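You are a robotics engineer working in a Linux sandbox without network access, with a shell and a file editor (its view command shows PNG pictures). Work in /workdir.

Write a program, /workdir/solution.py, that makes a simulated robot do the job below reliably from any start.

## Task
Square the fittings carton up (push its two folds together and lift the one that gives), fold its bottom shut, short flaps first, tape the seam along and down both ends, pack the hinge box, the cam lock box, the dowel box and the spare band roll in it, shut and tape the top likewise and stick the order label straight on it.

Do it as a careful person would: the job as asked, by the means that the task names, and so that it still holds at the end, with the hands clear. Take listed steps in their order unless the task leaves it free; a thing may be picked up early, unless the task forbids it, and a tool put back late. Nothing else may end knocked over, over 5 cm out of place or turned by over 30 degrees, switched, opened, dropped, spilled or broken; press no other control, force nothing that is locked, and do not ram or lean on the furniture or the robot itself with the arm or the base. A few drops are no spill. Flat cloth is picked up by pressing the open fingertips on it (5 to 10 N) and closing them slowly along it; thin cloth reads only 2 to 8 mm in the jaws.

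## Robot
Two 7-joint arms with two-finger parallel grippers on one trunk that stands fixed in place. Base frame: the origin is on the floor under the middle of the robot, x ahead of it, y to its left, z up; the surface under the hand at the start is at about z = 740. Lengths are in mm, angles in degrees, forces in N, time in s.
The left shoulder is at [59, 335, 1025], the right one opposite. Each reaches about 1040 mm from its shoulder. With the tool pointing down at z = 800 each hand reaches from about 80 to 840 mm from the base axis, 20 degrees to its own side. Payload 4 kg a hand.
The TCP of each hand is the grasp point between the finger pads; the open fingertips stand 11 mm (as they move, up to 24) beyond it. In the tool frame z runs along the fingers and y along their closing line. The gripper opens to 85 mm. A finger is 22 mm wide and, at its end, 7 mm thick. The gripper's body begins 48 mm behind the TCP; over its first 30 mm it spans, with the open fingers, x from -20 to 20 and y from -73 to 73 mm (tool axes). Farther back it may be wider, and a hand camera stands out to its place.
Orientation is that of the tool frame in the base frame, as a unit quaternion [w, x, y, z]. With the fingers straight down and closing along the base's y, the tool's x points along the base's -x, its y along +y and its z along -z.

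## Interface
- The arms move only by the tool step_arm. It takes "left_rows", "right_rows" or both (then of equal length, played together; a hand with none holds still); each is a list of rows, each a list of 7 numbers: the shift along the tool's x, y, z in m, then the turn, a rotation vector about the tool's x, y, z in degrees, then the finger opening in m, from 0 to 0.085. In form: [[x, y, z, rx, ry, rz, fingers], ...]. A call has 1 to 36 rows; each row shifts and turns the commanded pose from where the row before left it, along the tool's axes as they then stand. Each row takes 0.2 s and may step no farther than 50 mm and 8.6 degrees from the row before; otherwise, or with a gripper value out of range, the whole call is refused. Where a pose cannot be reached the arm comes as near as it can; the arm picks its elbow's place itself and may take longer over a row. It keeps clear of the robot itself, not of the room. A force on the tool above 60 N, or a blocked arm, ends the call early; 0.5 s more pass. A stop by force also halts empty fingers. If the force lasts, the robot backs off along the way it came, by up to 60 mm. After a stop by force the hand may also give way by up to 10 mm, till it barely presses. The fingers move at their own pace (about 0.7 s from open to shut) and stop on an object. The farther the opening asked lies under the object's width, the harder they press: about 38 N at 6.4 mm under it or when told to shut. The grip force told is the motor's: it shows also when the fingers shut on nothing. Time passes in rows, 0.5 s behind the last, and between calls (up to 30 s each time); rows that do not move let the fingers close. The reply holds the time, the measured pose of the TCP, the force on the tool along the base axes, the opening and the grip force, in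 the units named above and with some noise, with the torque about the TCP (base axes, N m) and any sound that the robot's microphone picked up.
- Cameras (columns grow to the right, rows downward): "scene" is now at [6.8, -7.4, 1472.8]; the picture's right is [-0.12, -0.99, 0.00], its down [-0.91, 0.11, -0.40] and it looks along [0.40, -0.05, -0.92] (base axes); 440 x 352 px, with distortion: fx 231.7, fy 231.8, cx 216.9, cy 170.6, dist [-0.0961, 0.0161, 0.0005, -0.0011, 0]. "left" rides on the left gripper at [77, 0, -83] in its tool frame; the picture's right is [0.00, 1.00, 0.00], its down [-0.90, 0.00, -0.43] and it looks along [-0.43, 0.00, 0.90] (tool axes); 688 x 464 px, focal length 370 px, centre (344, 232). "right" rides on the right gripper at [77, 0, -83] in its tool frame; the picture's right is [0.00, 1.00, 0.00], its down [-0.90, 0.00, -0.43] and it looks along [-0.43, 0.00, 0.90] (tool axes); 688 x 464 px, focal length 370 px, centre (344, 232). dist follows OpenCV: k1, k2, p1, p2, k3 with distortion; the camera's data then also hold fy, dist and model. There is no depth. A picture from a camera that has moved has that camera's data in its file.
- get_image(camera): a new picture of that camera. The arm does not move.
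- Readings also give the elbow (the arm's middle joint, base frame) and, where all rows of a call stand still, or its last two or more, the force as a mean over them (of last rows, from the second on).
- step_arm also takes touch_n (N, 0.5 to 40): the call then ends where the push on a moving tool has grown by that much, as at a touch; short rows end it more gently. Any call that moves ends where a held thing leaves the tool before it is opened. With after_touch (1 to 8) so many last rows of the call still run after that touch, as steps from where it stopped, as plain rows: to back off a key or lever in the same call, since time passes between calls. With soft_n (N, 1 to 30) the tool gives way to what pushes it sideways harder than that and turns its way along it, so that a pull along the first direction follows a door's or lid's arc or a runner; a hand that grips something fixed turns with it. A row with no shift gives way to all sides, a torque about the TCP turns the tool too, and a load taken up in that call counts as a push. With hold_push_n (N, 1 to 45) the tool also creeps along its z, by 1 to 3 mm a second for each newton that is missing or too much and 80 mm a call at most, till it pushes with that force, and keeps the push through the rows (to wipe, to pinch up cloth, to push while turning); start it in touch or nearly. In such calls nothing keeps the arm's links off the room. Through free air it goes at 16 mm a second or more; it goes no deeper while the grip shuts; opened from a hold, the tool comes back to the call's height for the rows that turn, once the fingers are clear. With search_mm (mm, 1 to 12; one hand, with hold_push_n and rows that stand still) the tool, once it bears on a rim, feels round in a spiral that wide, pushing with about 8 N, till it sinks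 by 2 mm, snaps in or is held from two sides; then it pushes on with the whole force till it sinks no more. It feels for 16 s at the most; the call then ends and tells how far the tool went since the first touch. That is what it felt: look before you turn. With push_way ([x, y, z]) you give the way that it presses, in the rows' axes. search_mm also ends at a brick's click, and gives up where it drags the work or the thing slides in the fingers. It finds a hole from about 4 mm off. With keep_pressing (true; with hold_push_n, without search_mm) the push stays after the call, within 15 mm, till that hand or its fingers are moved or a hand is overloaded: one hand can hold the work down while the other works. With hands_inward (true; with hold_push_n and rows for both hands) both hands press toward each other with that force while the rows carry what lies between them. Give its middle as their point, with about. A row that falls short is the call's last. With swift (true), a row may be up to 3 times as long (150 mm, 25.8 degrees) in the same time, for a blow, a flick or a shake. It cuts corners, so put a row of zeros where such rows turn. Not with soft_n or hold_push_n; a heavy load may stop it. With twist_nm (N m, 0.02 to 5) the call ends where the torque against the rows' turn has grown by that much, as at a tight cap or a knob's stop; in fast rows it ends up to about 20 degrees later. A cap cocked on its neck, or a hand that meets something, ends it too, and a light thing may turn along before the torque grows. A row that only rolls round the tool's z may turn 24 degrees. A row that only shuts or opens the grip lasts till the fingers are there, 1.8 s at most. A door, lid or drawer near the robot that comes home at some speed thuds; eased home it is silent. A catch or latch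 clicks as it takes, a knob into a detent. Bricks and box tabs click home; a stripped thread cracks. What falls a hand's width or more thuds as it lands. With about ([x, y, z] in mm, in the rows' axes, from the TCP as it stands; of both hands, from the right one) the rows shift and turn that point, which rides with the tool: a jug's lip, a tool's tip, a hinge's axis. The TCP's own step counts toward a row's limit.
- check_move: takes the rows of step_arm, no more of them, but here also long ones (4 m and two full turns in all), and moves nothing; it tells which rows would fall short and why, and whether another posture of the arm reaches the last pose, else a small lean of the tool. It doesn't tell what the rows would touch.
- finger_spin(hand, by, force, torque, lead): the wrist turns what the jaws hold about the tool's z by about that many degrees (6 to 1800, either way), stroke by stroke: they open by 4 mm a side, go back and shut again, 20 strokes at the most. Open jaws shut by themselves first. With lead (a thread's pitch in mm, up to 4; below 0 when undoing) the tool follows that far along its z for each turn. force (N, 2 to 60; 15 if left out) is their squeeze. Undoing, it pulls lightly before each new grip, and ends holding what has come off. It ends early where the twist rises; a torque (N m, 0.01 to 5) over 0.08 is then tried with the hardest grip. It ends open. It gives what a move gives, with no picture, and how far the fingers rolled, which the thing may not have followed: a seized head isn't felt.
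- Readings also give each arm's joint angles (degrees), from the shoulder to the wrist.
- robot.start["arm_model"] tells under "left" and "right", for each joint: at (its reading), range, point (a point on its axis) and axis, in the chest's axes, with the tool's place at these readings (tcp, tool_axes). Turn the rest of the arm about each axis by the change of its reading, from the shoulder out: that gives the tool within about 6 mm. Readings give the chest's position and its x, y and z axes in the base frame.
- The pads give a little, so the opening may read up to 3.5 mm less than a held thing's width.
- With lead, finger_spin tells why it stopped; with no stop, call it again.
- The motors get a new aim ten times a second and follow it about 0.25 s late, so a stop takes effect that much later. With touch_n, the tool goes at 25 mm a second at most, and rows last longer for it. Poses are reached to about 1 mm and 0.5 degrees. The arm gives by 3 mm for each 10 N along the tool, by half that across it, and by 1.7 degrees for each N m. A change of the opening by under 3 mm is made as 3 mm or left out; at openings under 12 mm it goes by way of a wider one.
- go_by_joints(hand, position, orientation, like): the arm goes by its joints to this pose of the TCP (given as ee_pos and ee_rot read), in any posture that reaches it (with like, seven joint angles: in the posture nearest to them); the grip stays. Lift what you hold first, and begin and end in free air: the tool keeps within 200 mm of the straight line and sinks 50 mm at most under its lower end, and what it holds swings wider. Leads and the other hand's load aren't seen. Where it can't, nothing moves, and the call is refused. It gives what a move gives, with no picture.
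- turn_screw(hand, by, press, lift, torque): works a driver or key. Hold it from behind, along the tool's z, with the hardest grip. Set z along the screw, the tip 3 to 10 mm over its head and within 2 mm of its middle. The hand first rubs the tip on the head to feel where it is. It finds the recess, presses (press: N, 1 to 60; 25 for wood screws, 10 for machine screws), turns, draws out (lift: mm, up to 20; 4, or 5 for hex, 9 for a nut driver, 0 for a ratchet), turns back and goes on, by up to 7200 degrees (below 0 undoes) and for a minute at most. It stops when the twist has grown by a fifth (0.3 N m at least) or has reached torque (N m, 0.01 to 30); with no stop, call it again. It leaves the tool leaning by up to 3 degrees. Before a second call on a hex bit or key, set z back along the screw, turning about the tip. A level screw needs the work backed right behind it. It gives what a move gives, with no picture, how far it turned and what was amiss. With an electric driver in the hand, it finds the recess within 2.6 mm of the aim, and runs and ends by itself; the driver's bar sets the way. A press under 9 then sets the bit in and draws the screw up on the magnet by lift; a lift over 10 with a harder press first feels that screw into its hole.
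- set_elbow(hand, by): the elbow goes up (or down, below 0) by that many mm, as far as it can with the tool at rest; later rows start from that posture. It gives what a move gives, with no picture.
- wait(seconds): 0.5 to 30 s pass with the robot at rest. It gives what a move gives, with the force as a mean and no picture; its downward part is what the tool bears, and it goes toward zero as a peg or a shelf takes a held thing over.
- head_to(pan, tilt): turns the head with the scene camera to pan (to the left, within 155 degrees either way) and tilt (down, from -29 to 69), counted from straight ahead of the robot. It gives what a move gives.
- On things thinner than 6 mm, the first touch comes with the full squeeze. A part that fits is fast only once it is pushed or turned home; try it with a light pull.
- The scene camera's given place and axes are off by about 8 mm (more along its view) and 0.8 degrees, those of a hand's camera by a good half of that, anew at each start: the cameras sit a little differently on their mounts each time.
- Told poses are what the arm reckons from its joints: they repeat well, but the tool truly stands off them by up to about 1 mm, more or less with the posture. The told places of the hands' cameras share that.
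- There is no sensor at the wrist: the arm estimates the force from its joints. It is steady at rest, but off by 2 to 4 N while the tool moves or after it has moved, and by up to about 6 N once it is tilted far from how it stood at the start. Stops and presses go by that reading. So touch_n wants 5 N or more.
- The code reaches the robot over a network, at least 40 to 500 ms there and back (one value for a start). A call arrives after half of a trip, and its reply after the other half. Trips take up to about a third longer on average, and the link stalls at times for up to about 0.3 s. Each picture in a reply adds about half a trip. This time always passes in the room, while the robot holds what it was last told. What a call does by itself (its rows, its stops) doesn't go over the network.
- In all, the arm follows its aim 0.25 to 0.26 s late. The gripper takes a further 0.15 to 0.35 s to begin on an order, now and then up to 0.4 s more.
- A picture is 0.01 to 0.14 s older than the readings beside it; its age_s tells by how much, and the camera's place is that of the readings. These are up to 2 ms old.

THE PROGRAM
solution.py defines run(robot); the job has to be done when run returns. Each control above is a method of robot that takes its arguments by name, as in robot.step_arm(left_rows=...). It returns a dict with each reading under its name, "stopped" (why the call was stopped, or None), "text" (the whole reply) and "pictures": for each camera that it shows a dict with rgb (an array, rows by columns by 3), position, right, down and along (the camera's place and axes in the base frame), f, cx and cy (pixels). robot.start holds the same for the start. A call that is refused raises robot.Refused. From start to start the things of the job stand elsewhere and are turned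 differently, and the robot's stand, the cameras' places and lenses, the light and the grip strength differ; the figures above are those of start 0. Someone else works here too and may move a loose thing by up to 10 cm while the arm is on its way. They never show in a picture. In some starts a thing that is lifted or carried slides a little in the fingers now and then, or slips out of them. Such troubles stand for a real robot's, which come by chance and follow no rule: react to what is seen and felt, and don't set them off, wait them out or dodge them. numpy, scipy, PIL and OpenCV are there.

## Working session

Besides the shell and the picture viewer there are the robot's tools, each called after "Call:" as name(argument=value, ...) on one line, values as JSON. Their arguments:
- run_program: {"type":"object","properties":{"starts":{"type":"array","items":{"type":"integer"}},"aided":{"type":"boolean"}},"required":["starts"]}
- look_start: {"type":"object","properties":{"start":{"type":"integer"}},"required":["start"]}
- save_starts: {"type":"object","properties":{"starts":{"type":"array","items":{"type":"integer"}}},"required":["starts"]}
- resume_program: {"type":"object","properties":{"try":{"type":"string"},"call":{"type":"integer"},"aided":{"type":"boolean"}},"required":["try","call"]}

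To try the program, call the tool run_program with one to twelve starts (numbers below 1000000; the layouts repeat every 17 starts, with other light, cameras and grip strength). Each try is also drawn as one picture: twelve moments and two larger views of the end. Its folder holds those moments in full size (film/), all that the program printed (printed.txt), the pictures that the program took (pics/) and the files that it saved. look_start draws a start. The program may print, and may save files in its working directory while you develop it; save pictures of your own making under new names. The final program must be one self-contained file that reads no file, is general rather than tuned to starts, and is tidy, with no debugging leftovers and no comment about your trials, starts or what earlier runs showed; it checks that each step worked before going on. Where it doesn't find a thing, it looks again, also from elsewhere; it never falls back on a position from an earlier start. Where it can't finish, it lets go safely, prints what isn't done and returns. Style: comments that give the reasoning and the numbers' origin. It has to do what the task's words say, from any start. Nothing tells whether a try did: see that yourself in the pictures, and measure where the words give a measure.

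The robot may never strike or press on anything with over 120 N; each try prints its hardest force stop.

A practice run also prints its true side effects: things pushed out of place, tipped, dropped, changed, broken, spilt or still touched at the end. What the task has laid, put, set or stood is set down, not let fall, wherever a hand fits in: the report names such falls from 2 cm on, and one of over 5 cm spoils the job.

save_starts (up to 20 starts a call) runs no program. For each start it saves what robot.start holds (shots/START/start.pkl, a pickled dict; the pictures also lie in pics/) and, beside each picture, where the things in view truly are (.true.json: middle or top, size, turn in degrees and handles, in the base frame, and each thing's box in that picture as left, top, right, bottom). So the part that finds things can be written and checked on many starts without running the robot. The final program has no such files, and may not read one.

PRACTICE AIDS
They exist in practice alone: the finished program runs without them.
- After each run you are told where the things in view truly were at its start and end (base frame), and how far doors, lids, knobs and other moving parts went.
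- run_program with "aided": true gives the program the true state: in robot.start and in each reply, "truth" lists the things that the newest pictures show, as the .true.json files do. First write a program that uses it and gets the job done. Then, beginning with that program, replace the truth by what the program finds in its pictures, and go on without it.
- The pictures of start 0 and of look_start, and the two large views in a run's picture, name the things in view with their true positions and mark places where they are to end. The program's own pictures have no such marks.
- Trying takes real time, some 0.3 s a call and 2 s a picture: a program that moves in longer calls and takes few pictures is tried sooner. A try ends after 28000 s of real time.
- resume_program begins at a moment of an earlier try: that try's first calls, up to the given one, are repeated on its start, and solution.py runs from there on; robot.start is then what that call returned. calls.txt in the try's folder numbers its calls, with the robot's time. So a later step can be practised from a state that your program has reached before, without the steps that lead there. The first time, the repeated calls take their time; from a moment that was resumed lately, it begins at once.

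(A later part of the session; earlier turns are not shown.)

```bash
cd /workdir && cat src/skills.py
```

```text
# ---------------------------------------------------------------- the carton

# Measured on the carton: 220 x 150 x 96 inside, of 3 mm board, with flaps of 75.
HALF_LENGTH, HALF_WIDTH, HALF_HEIGHT = 113.0, 78.0, 49.5      # outside, shut
SHORT_HINGE, LONG_HINGE = 44.5, 48.0      # from the middle of the walls
FLAP = 75.0
ON_SIDE, ON_FLAPS, ON_BOTTOM = TABLE + 78.5, TABLE + 124, TABLE + 49.5    # height of that middle
CREASE_TIME = 10        # a crease held this long springs back by 40 %; longer gains nothing


def park(body, *hands, beside=0):
    """Up and out to the hand's own side, with the camera to the front."""
    R = frame(leaning(X, 20), X)
    body.fly(**{h: (vec(500, beside / 2 + SIDE[h] * 360, 1080), R) for h in hands})


def fold_poses(flat, along=0):
    """Shut fingertips at the two folds. Flat finger faces would lock both layers in dead centre,
    so they lean, and a corner meets the lower layer on the left and the upper one on the right."""
    u = flat.u
    return (by_tip(flat.at(-203, along, 2), frame(leaning(u, 10), -flat.w)),
            by_tip(flat.at(202, along, 8), frame(leaning(-u, 10), -flat.w)))


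def square_up(body, flat, along=0):
    """Squeezes the folds, lifts the right one on its arc, and creases the corners by going past square."""
    u = flat.u
    left, right = fold_poses(flat, along)
    body.fly(left=[shifted(left, 130 * Z), left], right=[shifted(right, 130 * Z), right, shifted(right, 140 * Z - 150 * u)])
    body.move(left=left, right=right, mm=20)
    body.shift(left=28 * u, right=-28 * u, mm=3, rest=2)
    tips = {h: body.pose(h)[0] + body.aim[h][1][:, 2] * tip_length(0) for h in HANDS}
    expect(abs((tips[RIGHT] - tips[LEFT]) @ u - 381) < 9, 'the fingers did not meet the folds')
    hub = tips[RIGHT] - 150 * (cos(2) * u + sin(2) * Z)

    def poses(angle):
        press = np.interp(angle, [10, 30, 50, 80], [16, 4, 2, 1])       # the squeeze fades as the fold gives
        short = np.interp(angle, [45, 80, 120, 140], [0, 5, 5, 1])      # the finger rolls onto the corner
        lean = np.interp(angle, [20, 85], [10, 33])                     # clear of the rising left wall
        slide = np.interp(angle, [30, 85], [0, 70]) * u                 # away from the goods
        roll = 7 * ((cos(10) - cos(lean)) * u + (sin(lean) - sin(10)) * Z)
        diagonal = unit((220 + 150 * cos(angle)) * u + 150 * sin(angle) * Z)
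        arc = (150 - short) * (cos(angle) * u + sin(angle) * Z)
        tip = hub + slide + arc - press * diagonal
        tilt = next((t for t in range(0, 31) if body.arm[RIGHT].room(by_tip(tip, turned(u, t) @ right[1])) > 25), 30)
        return (by_tip(tips[LEFT] + slide + press * u + roll, frame(leaning(u, lean), -flat.w)),
                by_tip(tip + 10 * sin(tilt) * Z, turned(u, tilt) @ right[1]))

    way = [poses(a) for a in (10, 20, 30, 45, 60, 75, 85)]
    body.move(left=[p[0] for p in way], right=[p[1] for p in way], mm=8)
    body.shift(left=-25 * u + 30 * Z)
    body.shift(left=-90 * u + 200 * Z)
    body.move(right=[poses(a)[1] for a in range(93, 143, 7)], mm=8)
    body.wait(CREASE_TIME - 2)
    body.move(right=[poses(a)[1] for a in (133, 125, 116, 108, 99, 91)], mm=8, rest=2)
    body.shift(right=15 * Z + 3 * u, mm=5)
    body.shift(right=60 * Z + 90 * u)
    middle = hub + (70 - 116.5) * u - along * flat.w
    return Place(*middle[:2], ON_SIDE, flat.yaw)


SPREAD = 60     # of the fingertips that hold the carton: both stay on its 96 mm wall


def wall_pose(hand, place, half, tilt, lean=33):
    """Fingertips on the wall that lies half from the middle, along u for the right hand and against it for the left.

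    The hand leans out to clear wall and flaps, and is swung about u by tilt."""
    out = -SIDE[hand] * place.u
    down = turned(place.u, tilt) @ -Z
    R = frame(cos(lean) * down - sin(lean) * out, out)
    return by_tip(place.middle + half * out + 10 * R[:, 0], R, SPREAD)


def plan_carry(body, start, end, half, flip):
    """The places and turns of the point between the hands, each hand's best first tilt, and the arms' margin."""
    turn = 90 if flip else 0
    way = [(start.toward(end, f), turn * f) for f in np.linspace(0, 1, 5)]
    if flip:    # the farthest corner is 146 from the middle
        way = [(start, 0)] + [(p.but(z=TABLE + 165), t) for p, t in way] + [(end.but(z=end.middle[2] - 1), turn)]
    higher = 18 if end.middle[2] < ON_SIDE else 0       # on its bottom it is so low that the cameras would meet things
    way = [(Place(*p.middle + turned(p.u, turn - t) @ Z * higher, p.yaw), t) for p, t in way]
    tilts, margin = {}, 60
    for h in HANDS:
        rooms = {tilt: body.arm[h].room(*[wall_pose(h, p, half, tilt - t) for p, t in way[:2] + way[-2:]])
                 for tilt in (range(30, 76, 5) if flip else range(-30, 31, 10))}
        tilts[h] = max(rooms, key=lambda tilt: min(rooms[tilt], 60) - abs(tilt - turn * .6) / 3)
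        margin = min(margin, rooms[tilts[h]])
    return way, tilts, margin


def carry(body, start, end, half, flip=False):
    """Squeezes the carton between both hands and brings it from start to end; u points to the right hand.

    A flip lifts it and turns its near side up; otherwise it slides on the table."""
    way, tilts, _ = plan_carry(body, start, end, half, flip)

    def poses(gap, part):
        return {h: [wall_pose(h, p, half + gap, tilts[h] - t) for p, t in part] for h in HANDS}

    def above(place):
        top = max(place.middle[2] + 175, TABLE + 245)
        return {h: body.arm[h].within_reach(wall_pose(h, place.but(z=top), half + 50, 15)) for h in HANDS}

    def squeeze(u):
        return (body.lag(RIGHT) - body.lag(LEFT)) @ u

    body.fly(**{h: [pose] + poses(0, way)[h] for h, pose in above(start).items()})
    body.move(**poses(22, way[:1]))
    body.move(mm=5, rest=2, **poses(-7, way[:1]))
    expect(7 < squeeze(start.u) < 22, 'the carton is not between the hands')
    body.move(mm=15, deg=5, rest=2, **poses(-7, way[1:]))
    held = squeeze(end.u)
    body.move(mm=8, **poses(22, way[-1:]))
    body.move(**above(end))
    expect(held > 5, 'the carton slipped out of the hands')


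def swing(body, start, end):
    """Yaws the standing carton: by its ends while they point more to the sides, else by its long walls."""
    stops = [start, end]
    if (abs(start.yaw) > 47) != (abs(end.yaw) > 47):
        stops.insert(1, start.toward(end, (math.copysign(47, start.yaw + end.yaw) - start.yaw) / (end.yaw - start.yaw)))
    for a, b in zip(stops, stops[1:]):
        by_ends = abs(a.yaw + b.yaw) / 2 > 47
        to_right = (-180 if a.yaw > 0 else 0) if by_ends else -90
        carry(body, a.but(yaw=a.yaw + to_right), b.but(yaw=b.yaw + to_right),
              HALF_LENGTH if by_ends else HALF_WIDTH)


def flap_pose(hinge, inward, angle, R, radius, gap=0, opening=0):
    """Fingertips on the outer face of a flap that is folded inward by angle."""
    along, face = cos(angle) * Z + sin(angle) * inward, sin(angle) * Z - cos(angle) * inward
    corner = 10.5 * abs(R[:, 0] @ face) + 6.5 * abs(R[:, 1] @ face)
    return by_tip(hinge + radius * along + (2.5 + corner + gap) * face, R, opening)


def fold_short_flaps(body, box):
    """Folds both at once, as one alone would push the carton away. Creased to 130 degrees,
    just short of the goods, they come to rest near 78."""
    def pose(hand, angle, gap=0):
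        inward = SIDE[hand] * box.u
        hinge = box.at(z=SHORT_HINGE) - (HALF_LENGTH - 1.5) * inward
        return flap_pose(hinge, inward, angle, frame(leaning(inward, 15), -inward), 55, gap)

    body.fly(**{h: [shifted(pose(h, 0, 35), 60 * Z), pose(h, 130)] for h in HANDS})
    body.move(**{h: pose(h, 0, 15) for h in HANDS})
    body.move(mm=8, **{h: [pose(h, a) for a in (0, 15, 30, 45, 60, 75, 90, 105, 118, 130)] for h in HANDS})
    body.wait(CREASE_TIME)
    body.move(mm=8, **{h: [pose(h, a) for a in (115, 100, 85, 68)] for h in HANDS})
    body.shift(**{h: 90 * Z - SIDE[h] * 70 * box.u for h in HANDS})


def fold_long_flaps(body, box):
    """A long flap jams on the short ones unless these lie flat, so the left hand holds them down
    for the right flap, which then holds them for the left one."""
    w = box.w
    hinge = {h: box.at(-70, SIDE[h] * (HALF_WIDTH - 1.5), LONG_HINGE) for h in HANDS}
    right = lambda lean: frame(leaning(w, lean), -w)

    def on_edge(angle, gap=0):
        """Pressing on the flap's edge pins the light carton, where a push on its face would slide it."""
        press = np.interp(angle, [10, 35], [4.5, 1.5]) - gap
        point = (FLAP - press) * (cos(angle) * Z + sin(angle) * w) + 1.5 * (sin(angle) * Z - cos(angle) * w)
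        return by_tip(hinge[RIGHT] + point, right(np.interp(angle, [15, 45], [20, 40])))

    holding = by_tip(box.at(0, 30, LONG_HINGE - 6), frame(leaning(-w, 10), -w), 85)
    body.fly(right=[shifted(on_edge(0, 50), -70 * w), on_edge(0), on_edge(60)], left=[shifted(holding, 125 * Z + 20 * w), holding])
    body.move(left=[shifted(holding, 100 * Z), shifted(holding, 35 * Z)])
    body.move(left=holding, mm=8)
    body.move(right=on_edge(0, 20))
    body.move(right=[on_edge(a) for a in (0, 5, 10, 15, 20, 27, 35, 45)]
              + [flap_pose(hinge[RIGHT], w, a, right(50), r) for a, r in ((60, 60), (75, 52), (90, 45), (101, 45))],
              mm=5, rest=2)
    expect(norm(body.lag(RIGHT)) < 13, 'the right long flap jams')
    left = lambda angle, gap=0: flap_pose(hinge[LEFT], -w, angle, frame(leaning(-w, 30), -w), 50, gap)
    body.move(left=shifted(holding, 105 * Z))
    body.move(left=[shifted(left(0, 25), 60 * Z), left(0, 15)])
    body.move(left=[left(a) for a in (0, 15, 30, 45, 60, 75, 90, 99)], mm=8, rest=2)
    expect(norm(body.lag(LEFT)) < 13, 'the left long flap jams')
    body.wait(CREASE_TIME)
    body.shift(mm=10, **{h: 70 * Z + SIDE[h] * 40 * w for h in HANDS})
    body.shift(**{h: 40 * Z + SIDE[h] * 70 * w for h in HANDS})


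# ---------------------------------------------------------------- taping

ROLLER = vec(183, 32, 8)    # in the tool's axes, with the gun gripped just behind its roll


def gun_pose(box, u, height, lean, roller=ROLLER):
    """The pose that has the roller u along the seam and height over the top, with the gun nose down
    and its handle leaning toward the near end."""
    R = frame(box.w, leaning(box.u, lean))
    return box.at(u, 0, HALF_HEIGHT + height) - R @ roller, R


def beside_pose(box):
    """The left fingertips on the left flap, leaning away from the gun's path."""
    return by_tip(box.at(0, 53, HALF_HEIGHT - 2), frame(leaning(-box.w, 45), -box.w), 60)


def hold_shut(body, box):
    """The left fingertips, one on each long flap, hold the near end down."""
    pose = by_tip(box.at(-75, 0, HALF_HEIGHT - 9), frame(leaning(box.u, 12), -box.u), 56)
    body.fly(left=[shifted(pose, 100 * Z), pose])
    body.move(left=pose, mm=8, rest=2)
    expect(4 < body.lag(LEFT)[2] < 14, 'the long flaps do not lie shut')


def tape_seam(body, box, roller=ROLLER, start=-50, end=-55):
    """Up the far end, along the seam and down the near end, where a tilt brings the blade down."""
    way = lambda *points: [gun_pose(box, *p, roller) for p in points]
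    body.fly(right=way((160, 40, 0), (145, -50, 0), (118, 8, 0), (40, 8, 0), (-40, 8, 25), (-120, 8, 47), (-145, -50, 30)))
    body.move(right=way((145, start, 0)), mm=15)
    body.heard = ''
    body.move(right=way((114, start, 0)), mm=4, rest=5)
    body.move(right=way((114, -20, 0), (116, -5, 0), (118, 8, 0), (116, 15, 0), (105, 14, 0), (98, 8, 0), (40, 8, 0)), mm=4)
    expect('rip' in body.heard, 'the tape did not take')
    # The tape now holds the flaps: the left hand makes way and pins the carton from the side.
    aside = beside_pose(box)
    body.shift(left=50 * Z)
    body.shift(left=100 * box.w)
    body.fly(left=shifted(aside, 45 * Z + 15 * box.w))
    body.move(left=shifted(aside, 20 * Z))
    body.move(left=aside, mm=6)
    body.move(right=way((0, 8, 10), (-40, 8, 25), (-80, 8, 40), (-105, 8, 47)), mm=5, deg=2.5)
    body.move(right=way((-116, 9, 47), (-123, 3, 47), (-122, -8, 47), (-118, -30, 47), (-118, end, 47)), mm=4)
    body.heard = ''
    body.move(right=way((-120, end, 40), (-122, end, 35)), mm=4, deg=2, rest=2)
    expect('snap' in body.heard, 'the tape was not cut')
    body.move(right=way((-145, end, 30)), mm=6)
    body.move(right=way((-150, 60, 20)))
    body.shift(left=40 * Z, mm=15)


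def take_gun(body, grip):
    R = frame(-Z, grip.u)
    body.fly(right=[(grip.at(z=200), R, 50), (grip.at(), R)])
    body.move(right=(grip.at(z=50),))
    body.move(right=(grip.at(),), mm=20)
    body.grip(RIGHT, 0)
    expect(19 < body.opening(RIGHT) < 25, 'the handle of the tape gun is not in the fingers')
    body.carrying.add(RIGHT)
    body.move(right=(grip.at(z=300),), rest=0)


def lay_gun(body, grip):
    body.fly(right=(grip.at(z=300), frame(-Z, grip.u)))
    body.move(right=(grip.at(z=45),), rest=0)
    body.move(right=(grip.at(),), mm=6)
    body.carrying.discard(RIGHT)
    body.grip(RIGHT, 50)
    body.move(right=(grip.at(z=220),))


# ---------------------------------------------------------------- packing

FLOOR = TABLE + 6.5     # on the short bottom flaps


def pack_pose(box, end, w, lean, height):
    """The hand fits between the flaps only with its fingers closing across the carton and its camera toward
    the middle. It is then 136 wide in 150, so it has to lean by a degree for each mm that it goes aside."""
    return box.at(50 * end, w, FLOOR + height - box.middle[2]), frame(leaning(box.w, lean), -end * box.u)


def pick_poses(body, good, height):
    """The grip on a good that the left arm reaches best, tilted no more than it must, and a pose over it."""
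    arm, point = body.arm[LEFT], good.but(z=TABLE + height).middle
    away = unit((point - arm.shoulder) * vec(1, 1, 0))
    options = []
    for way in (good.u, -good.u):
        tilted = [frame(leaning(away, tilt), way) for tilt in range(0, 31, 3)]
        R = next((R for R in tilted if arm.room((point + 50 * Z, R)) > 3), tilted[-1])
        above = arm.within_reach((point + 130 * Z, R, 85))
        options.append((body.route(LEFT, above)[0], (point, R), above))
    return min(options, key=lambda option: option[0])[1:]


def take_good(body, good, size):
    grip, above = pick_poses(body, good, grip_height(size))
    body.fly(left=[above, grip])
    body.move(left=(*shifted(grip, 50 * Z), min(85, size[1] + 26)))
    body.move(left=grip, mm=15)
    body.grip(LEFT, size[1] - 4)
    expect(body.now['left_grip_force'] > 8, 'it is not in the fingers')
    body.carrying.add(LEFT)
    body.move(left=[shifted(grip, 50 * Z), body.arm[LEFT].within_reach(shifted(grip, 210 * Z))], mm=25)
    return grip[1]


def grip_height(size):
    return max(28, size[2])


def put_good(body, size, box, end, row, picked):
    """Sets the good down in the first or second row. The hand can't get near a long wall,
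    so the first row is then pushed up to it with shut fingers."""
    w, lean = (-19, -15) if row else (13, 10)
    pitch = abs(picked[2, 0]) * size[0] / 2     # by so much one end hangs lower after a tilted grip
    low = grip_height(size) * cos(lean) + size[1] / 2 * abs(sin(lean)) + pitch

    def pose(w, lean, height):
        return pack_pose(box, end, w, lean, height)

    body.fly(left=[pose(0, 0, 230), pose(13, 10, 35), pose(-24, -17, 35)])
    body.move(left=pose(0, 0, 150), mm=25)
    body.move(left=[pose(0, 0, 98), pose(w, lean, low + 38), pose(w, lean, low + 14)], mm=8, deg=4)
    expect(norm(body.lag(LEFT)) < 9, 'the hand does not fit into the carton')
    body.move(left=pose(w, lean, low), mm=4, rest=2)
    body.carrying.discard(LEFT)
    body.grip(LEFT, size[1] + 6)
    body.move(left=pose(w, lean, 72), mm=8)
    if not row:
        flush = HALF_WIDTH - 3 - size[1] - 13
        body.move(left=[(*pose(0, 0, 72), 0), pose(-25, -17, 68)], mm=8, deg=5)
        body.move(left=[pose(-25, -17, 35), pose(flush, 8, 35), pose(0, 0, 40)], mm=5, deg=4)
    body.move(left=[pose(0, 0, 90), pose(0, 0, 150)], mm=15, rest=0)
    body.move(left=pose(0, 0, 220))


# ---------------------------------------------------------------- the label

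def label_pose(label, way, tilt, opening=0, back=0):
    """Fingertips over and under the label's near left corner, pointing off its length by way."""
    ahead = heading(label.yaw + way)
    R = frame(leaning(ahead, 90 - tilt), np.cross(ahead, Z))
    return by_tip(label.at(-28, 15) - back * R[:, 2], R, opening)


def take_label(body, label):
    """The right arm is too near to lay its hand level there, so the left one reaches across."""
    arm = body.arm[LEFT]
    way = max(range(-80, -29, 5), key=lambda way: min(arm.room(label_pose(label, way, 8)), 30) - abs(way + 70) / 5)
    before = label_pose(label, way, 8, 30, 50)
    body.fly(left=[shifted(before, 130 * Z), before, label_pose(label, way, 8)])
    body.move(left=before, mm=20)
    body.move(left=label_pose(label, way, 8, 30), mm=8)
    body.grip(LEFT, 0)
    body.carrying.add(LEFT)
    body.shift(left=-20 * label.u + 25 * Z, mm=3)
    body.shift(left=-40 * label.u + 120 * Z, mm=20)
    return way


def stick_label(body, box, way):
    place = Place(*box.at(0, 40, HALF_HEIGHT), box.yaw)
    low = shifted(label_pose(place, way, 10), 9 * Z)
    R = frame(leaning(box.w, 20), -box.w)

    def dab(u, w, gap, opening=0):
        return by_tip(place.at(u, w, gap), R, opening)

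    body.fly(left=[shifted(low, 110 * Z), low])
    body.move(left=shifted(low, 40 * Z), mm=15)
    body.move(left=low, mm=4, rest=2)
    snap(body, RIGHT)
    body.fly(right=[dab(15, -15, 110), dab(15, -15, 0)])
    body.move(right=dab(15, -15, 20), mm=20)
    body.move(right=dab(15, -15, -5), mm=5, rest=2)
    body.carrying.discard(LEFT)
    body.move(left=(*shifted(low, 7 * Z)[:2], 16), rest=3)
    snap(body, RIGHT)
    body.shift(left=-45 * low[1][:, 2], mm=3)
    snap(body, RIGHT)
    body.shift(left=-60 * low[1][:, 2] + 80 * Z)
    body.move(right=dab(15, -15, 90), mm=10)
    snap(body, RIGHT)
    spots = [(u, w) for w in (-20, 0, 20) for u in (32, 11, -11, -32)]
    body.move(right=[dab(u, w, gap) for u, w in spots for gap in (14, -5, -5, 14)], mm=10)
    body.shift(right=80 * Z)
```

```bash
cd /workdir && cat src/plan.py src/job0.py src/dbg.py src/e3.py && cat vt.py t3.py mk.sh lg.sh last.sh m.py
```

```text
# ---------------------------------------------------------------- where to work

def work_spot(body, flat, edge, leaflet, things):
    """Where to stand the carton, and its yaw for taping. The gun's way uses up most of the right arm's reach.

    things: (middle, radius) of what stands about."""
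    right, left = body.arm[RIGHT], body.arm[LEFT]

    def space(x, y):
        gaps = [norm((middle[:2] - (x, y))) - radius - 160 for middle, radius in things]
        return min(x - edge - 130, leaflet - x - 205, *gaps)

    def reach(x, y, yaw):
        boxes = [Place(x, y, z, yaw) for z in (ON_FLAPS, ON_BOTTOM)]
        return min(min(right.room(gun_pose(b, 150, -50, 0), gun_pose(b, 118, 15, 0), gun_pose(b, -123, 3, 47),
                                  gun_pose(b, -145, -50, 30)), left.room(beside_pose(b))) for b in boxes)

    spots = [(x, y) for x in np.arange(edge + 120, leaflet - 170, 10) for y in flat.middle[1] + np.arange(-60, 81, 20)]
    spots = sorted(spots, key=lambda s: -space(*s))
    expect(spots and space(*spots[0]) > -40, 'there is no room to work')
    options = [(min(reach(x, y, yaw), 70) + 3 * min(space(x, y), 15) - abs(yaw - LIKED_YAW) / 2 - abs(y - 40) / 10, x, y, yaw)
               for x, y in spots[:60] for yaw in range(-30, 31, 5)]
    _, x, y, yaw = max(options)
    spot = Place(x, y, ON_FLAPS, yaw)

    def turning(x, y):
        return plan_carry(body, Place(x, y, ON_SIDE, -90), Place(x, y, ON_BOTTOM, -90), HALF_LENGTH, True)[2]

    x, y = max(spots[:60:2], key=lambda s: turning(*s) + 3 * min(space(*s), 15) - norm(spot.middle[:2] - s) / 10)
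    return Place(x, y, ON_FLAPS, -90), spot
LIKED_YAW = -10


GOODS = {'hinge box': ((110, 55, 35), (-1, 0)), 'cam lock box': ((80, 50, 30), (1, 0)),
         'dowel box': ((70, 45, 32), (-1, 1)), 'spare band roll': ((56, 56, 22), (1, 1))}
def mark(*a): pass
def seal(b, box, spot, gun):
    mark('short', box); fold_short_flaps(b, box)
    mark('swing', box); swing(b, box.facing(math.copysign(90, spot.yaw)), spot)
    mark('long', spot); fold_long_flaps(b, spot)
    mark('hold', spot); park(b, RIGHT); hold_shut(b, spot)
    mark('gun', spot); take_gun(b, gun)
    mark('tape', spot); tape_seam(b, spot)
    mark('gunback', spot); lay_gun(b, gun)
def job(b, W, first=0, last=9):
    flat, gun = W['flat'], W['gun']
    across, spot = W.get('spot') or work_spot(b, flat, W['edge'], W['leaflet'], W['things'])
    mark('spot', across); mark('spot', spot)
    low = across.but(z=ON_BOTTOM)
    if first <= 0:
        mark('square', None); lying = square_up(b, flat, -30)
        mark('flip1', lying); carry(b, lying, across, HALF_LENGTH, True)
    if first <= 1 <= last:
        seal(b, across, spot, gun)
    if first <= 2 <= last:
        mark('back', spot); swing(b, spot, across.facing(math.copysign(90, spot.yaw)))
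        mark('flip2', across); carry(b, across, across.but(z=ON_SIDE), HALF_LENGTH, True)
        mark('flip3', across.but(z=ON_SIDE)); carry(b, across.but(z=ON_SIDE), low, HALF_LENGTH, True)
    if first <= 3 <= last:
        mark('park', low); park(b, RIGHT)
        for n, (size, where) in GOODS.items():
            for k in range(3):
                mark(n, low)
                if 'look' in W: W[n], low = W['look'](n)
                try: put_good(b, size, low, *where, take_good(b, W[n], size)); break
                except Slipped: b.carrying.clear(); b.shift(left=100 * Z)
        if 'look' in W: W['spot'] = W['look'](n)[1].but(z=ON_FLAPS), spot
    if first <= 4 <= last:
        seal(b, low, spot.but(z=ON_BOTTOM), gun)


LOG = open('log.txt', 'w')
def log(*a):
    print(*[np.round(x, 1) if isinstance(x, (np.ndarray, float)) else x for x in a], file=LOG, flush=True)
def truth(b):
    t = b.now.get('truth', [])
    if isinstance(t, dict): t = t['things']
    return {x['name'].replace('fittings carton ', '').replace('fittings ', ''): x for x in t}
def ts(b):
    t = truth(b); c = t.get('carton')
    o = '%d,%d,%d y%d t%d ' % (*c['centre'], c['yaw'], c['tilt']) if c else ''
    if 'inside' in t: o += 'I%d,%d,%d ' % tuple(t['inside']['top'])
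    g = lambda n: '%d' % t[n]['now'] if n in t else '.'
    o += 'W ' + ' '.join(g(w + ' wall') for w in ('left', 'right', 'back'))
    for e in ('bottom', 'top'):
        o += ' ' + e[0].upper() + ' ' + ' '.join(g('%s %s flap' % (w, e)) for w in ('left', 'right', 'front', 'back'))
    return o
def thing(b, n):
    t = truth(b).get(n)
    return '%s %s y%s t%s' % (n[:5], [int(v) for v in t['centre']], t['yaw'], t['tilt']) if t else n[:5] + ' -'
_call = Body.call
NCALL = [0]
def call(self, name, **kw):
    import sys
    r = _call(self, name, **kw); NCALL[0] += 1
    fr = sys._getframe(1)
    while fr.f_code.co_name in ('move', 'shift', 'grip', 'fly', 'wait', '<lambda>', 'snap'): fr = fr.f_back
    f = lambda v: '[' + ' '.join('%.0f' % x for x in v) + ']'
    if name != 'get_image':
        hs = [h for h in HANDS if h + '_rows' in kw]
        log(NCALL[0], '%s:%d' % (fr.f_code.co_name, fr.f_lineno), *['%s%s e%s F%s g%.0f/%.0f' % (h[0], f(self.pose(h)[0]), f(self.lag(h)), f(self.force(h)), self.opening(h), self.now[h + '_grip_force']) for h in hs],
            '|', ts(self), *re.findall('heard:(.*)', r['text']), 'STOP ' + r['stopped'][:110] if r['stopped'] else '', '#', *[f(self.joints(h)) for h in hs])
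    if 'heard' in r['text'] and RAW: log('   RAW', r['text'][max(0, r['text'].index('heard') - 60):][:200].replace('\n', ' / '))
    return r
RAW = 0
Body.call = call
def snap(b, cam='scene'): return b.call('get_image', camera=cam)['pictures'][cam]
B = []
def mark(tag, p=None):
    log('==', tag, *[thing(B[0], n) for n in list(GOODS) + ['red tape gun']]); snap(B[0])
import json
def eye_pose(eye, target, side):
    along = unit(target - eye); up = unit(side - along * (side @ along))
    R = frame(.9 * along + .43 * up, .9 * up - .43 * along)
    return eye - R @ vec(77, 0, -83), R, 85
TR = {}
def shots(b, *cams):
    for c in cams:
        snap(b, c); TR.update(truth(b))
def run(robot):
    b = Body(robot); B.append(b); TR.update(truth(b))
    try:
        b.call('head_to', pan=0, tilt=52)
        b.shift(left=50 * Z, right=50 * Z)
        park(b, LEFT, RIGHT); shots(b, 'scene', LEFT, RIGHT)
        c = TR['carton']; C = Place(*c['centre'], c['yaw']).at(75); C[2] = TABLE
        b.fly(**{h: b.arm[h].within_reach(eye_pose(C + vec(-30, SIDE[h] * 130, 440), C + vec(-30, SIDE[h] * 100, 0), X)) for h in HANDS}); shots(b, LEFT, RIGHT)
        b.fly(**{h: b.arm[h].within_reach(eye_pose(C + vec(-100, SIDE[h] * 260, 380), C + vec(0, SIDE[h] * 60, 0), SIDE[h] * Y)) for h in HANDS}); shots(b, LEFT, RIGHT, 'scene')
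    except Trouble as e: print('trouble', e)
    json.dump(TR, open('truth.json', 'w'))
import os; os.environ['OMP_NUM_THREADS']='1'; os.environ['OPENBLAS_NUM_THREADS']='1'
import glob,json,time,sys,pickle,re
from ut import load,save
exec(''.join(open('/workdir/src/%s.py'%f).read() for f in ('core','eyes')))
class Still:
    class Refused(Exception): pass
    def __init__(s,n): s.start=pickle.load(open(f'/workdir/shots/{n%17}/start.pkl','rb'))
def put(b,f,opening=85):
    p=load(f); h=f.split('_')[-1][:-4]
    R=np.column_stack([-.903*p['down']-.43*p['along'],p['right'],-.43*p['down']+.903*p['along']]); R=matrix(rotvec(R)); P=p['position']-R@vec(77,0,-83)
    q=b.joints(h); p0,R0=b.pose(h); b.aim[h]=(p0,R0,85)
    for pose in b.route(h,(P,R))[1]: q,_=b.arm[h].follow(q,pose)
    x,y,z,w=Rotation.from_matrix(R).as_quat(); b.now.update({h+'_ee_pos':P,h+'_ee_rot':[w,x,y,z],h+'_joint angles':q,h+'_opening':opening})
def mk(e,f): v=e.view(f.split('_')[-1][:-4],load(f)); v.file=f; return v
def show(v,solids,colour=None,s=1,reach=3,hidden=None):
    hidden=v.hidden if hidden is None else hidden
    im=cv2.resize(np.uint8(np.clip(v.rgb*140,0,255)),None,fx=s,fy=s,interpolation=cv2.INTER_CUBIC)
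    im[cv2.resize(hidden,im.shape[1::-1])>0]//=2
    for q in solids: cv2.polylines(im,[cv2.convexHull(np.int32(((v.project(q)+.5)*s-.5)*8))],True,(0,255,255),1,cv2.LINE_AA,3)
    if colour:
        for p in v.edges(solids,colour,reach,hidden)[0][2]: cv2.circle(im,tuple(np.int32(((p+.5)*s-.5)*8)),8,(255,0,255),-1,cv2.LINE_AA,3)
    return im
def true_place(T,n):
    t=T[{GUN:'red tape gun'}.get(n,n)]; p=Place(*t['centre'],t['yaw'])
    if n==CARTON: return Place(*p.at(75),p.yaw)
    if n==GUN: return Place(*p.at(-42,-18.4),p.yaw)
    return p.but(yaw=p.yaw+90) if n==LABEL else p
from vt import *
for d in sorted(glob.glob('runs/043_*')):
    n=int(d.split('start')[1]); T=json.load(open(d+'/truth.json')); b=Body(Still(n)); e=Eyes(b); fs=sorted(glob.glob(d+'/pics/*.png'))
    t=time.time(); V0=[mk(e,fs[0]),mk(e,fs[1])]; put(b,fs[4]); put(b,fs[5]); V=[mk(e,fs[3])]; e.find_table(V[0]); V+=[mk(e,fs[4]),mk(e,fs[5])]
    o='%d table %d %d %d %s|'%(n,e.front,e.right,e.left,np.int32(e.leaflet).ravel())
    e.see(CARTON,V[:1])
    for k in (6,8): put(b,fs[k]); put(b,fs[k+1]); V+=[mk(e,fs[k]),mk(e,fs[k+1])]
    V+=V0; o+=str(e.calibrate(V)); e.find_table(V[0]); o+=" %d %d %s"%(e.front,e.right,np.int32(e.leaflet).ravel()); V=V[:5]
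    for k in (CARTON,GUN,LABEL,*GOODS):
        ok=e.see(k,V[:1] if 's' in sys.argv else V)
        if ok: p=e.place[k]; q=true_place(T,k); o+=' %s %d,%d,%d'%(k[:3],*(p.middle-q.middle)[:2].round(),round(wrap(p.yaw-q.yaw,e.model[k].period)))
        else: o+=' %s MISS'%k[:3]
    print(o,'t%.1f'%(time.time()-t))
    if n==8: save('a',*[show(v,sum([e.model[k].at(p) for k,p in e.place.items()],[]),s=1.3 if v.name==SCENE else .8) for v in V[:3]])
#!/bin/bash
cd /workdir; cat $(for f in "$@"; do echo src/$f.py; done) > solution.py; python3 -m py_compile solution.py
#!/bin/bash
# lg.sh [n] [grep]  (Q=1 keeps joints, D=dir)
cd /workdir; D=${D:-$(./last.sh)}
if [ -z "$Q" ]; then sed 's/ *#.*//' $D/log.txt; else cat $D/log.txt; fi | grep -E "${2:-.}" | cut -c1-${W:-220} | tail -n ${1:-60}; tail -n 8 $D/printed.txt | cut -c1-300; tail -1 $D/calls.txt
#!/bin/bash
ls -d /workdir/runs/* | sort | tail -${1:-1} | head -1
#!/usr/bin/env python3
# montage: m.py out cols scale [r] files...
import sys
from PIL import Image, ImageDraw
out,cols,sc=sys.argv[1],int(sys.argv[2]),float(sys.argv[3])
fs=sys.argv[4:]; r=False
if fs[0]=='r': r=True; fs=fs[1:]
ims=[Image.open(f).convert('RGB') for f in fs]
if r: ims=[i.rotate(180) if 'scene' not in f else i for i,f in zip(ims,fs)]
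w=int(max(i.width for i in ims)*sc); h=int(max(i.height for i in ims)*sc)
W=Image.new('RGB',(w*min(cols,len(ims)),h*((len(ims)+cols-1)//cols)))
for k,(i,f) in enumerate(zip(ims,fs)):
    s=min(w/i.width,h/i.height)
    j=i.resize((int(i.width*s),int(i.height*s)),Image.LANCZOS)
    ImageDraw.Draw(j).text((3,3),f.split('/')[-1][:-4] if cols<9 else '',fill=(255,255,0))
    W.paste(j,(w*(k%cols),h*(k//cols)))
W.save('/workdir/v/'+out+'.png')
```

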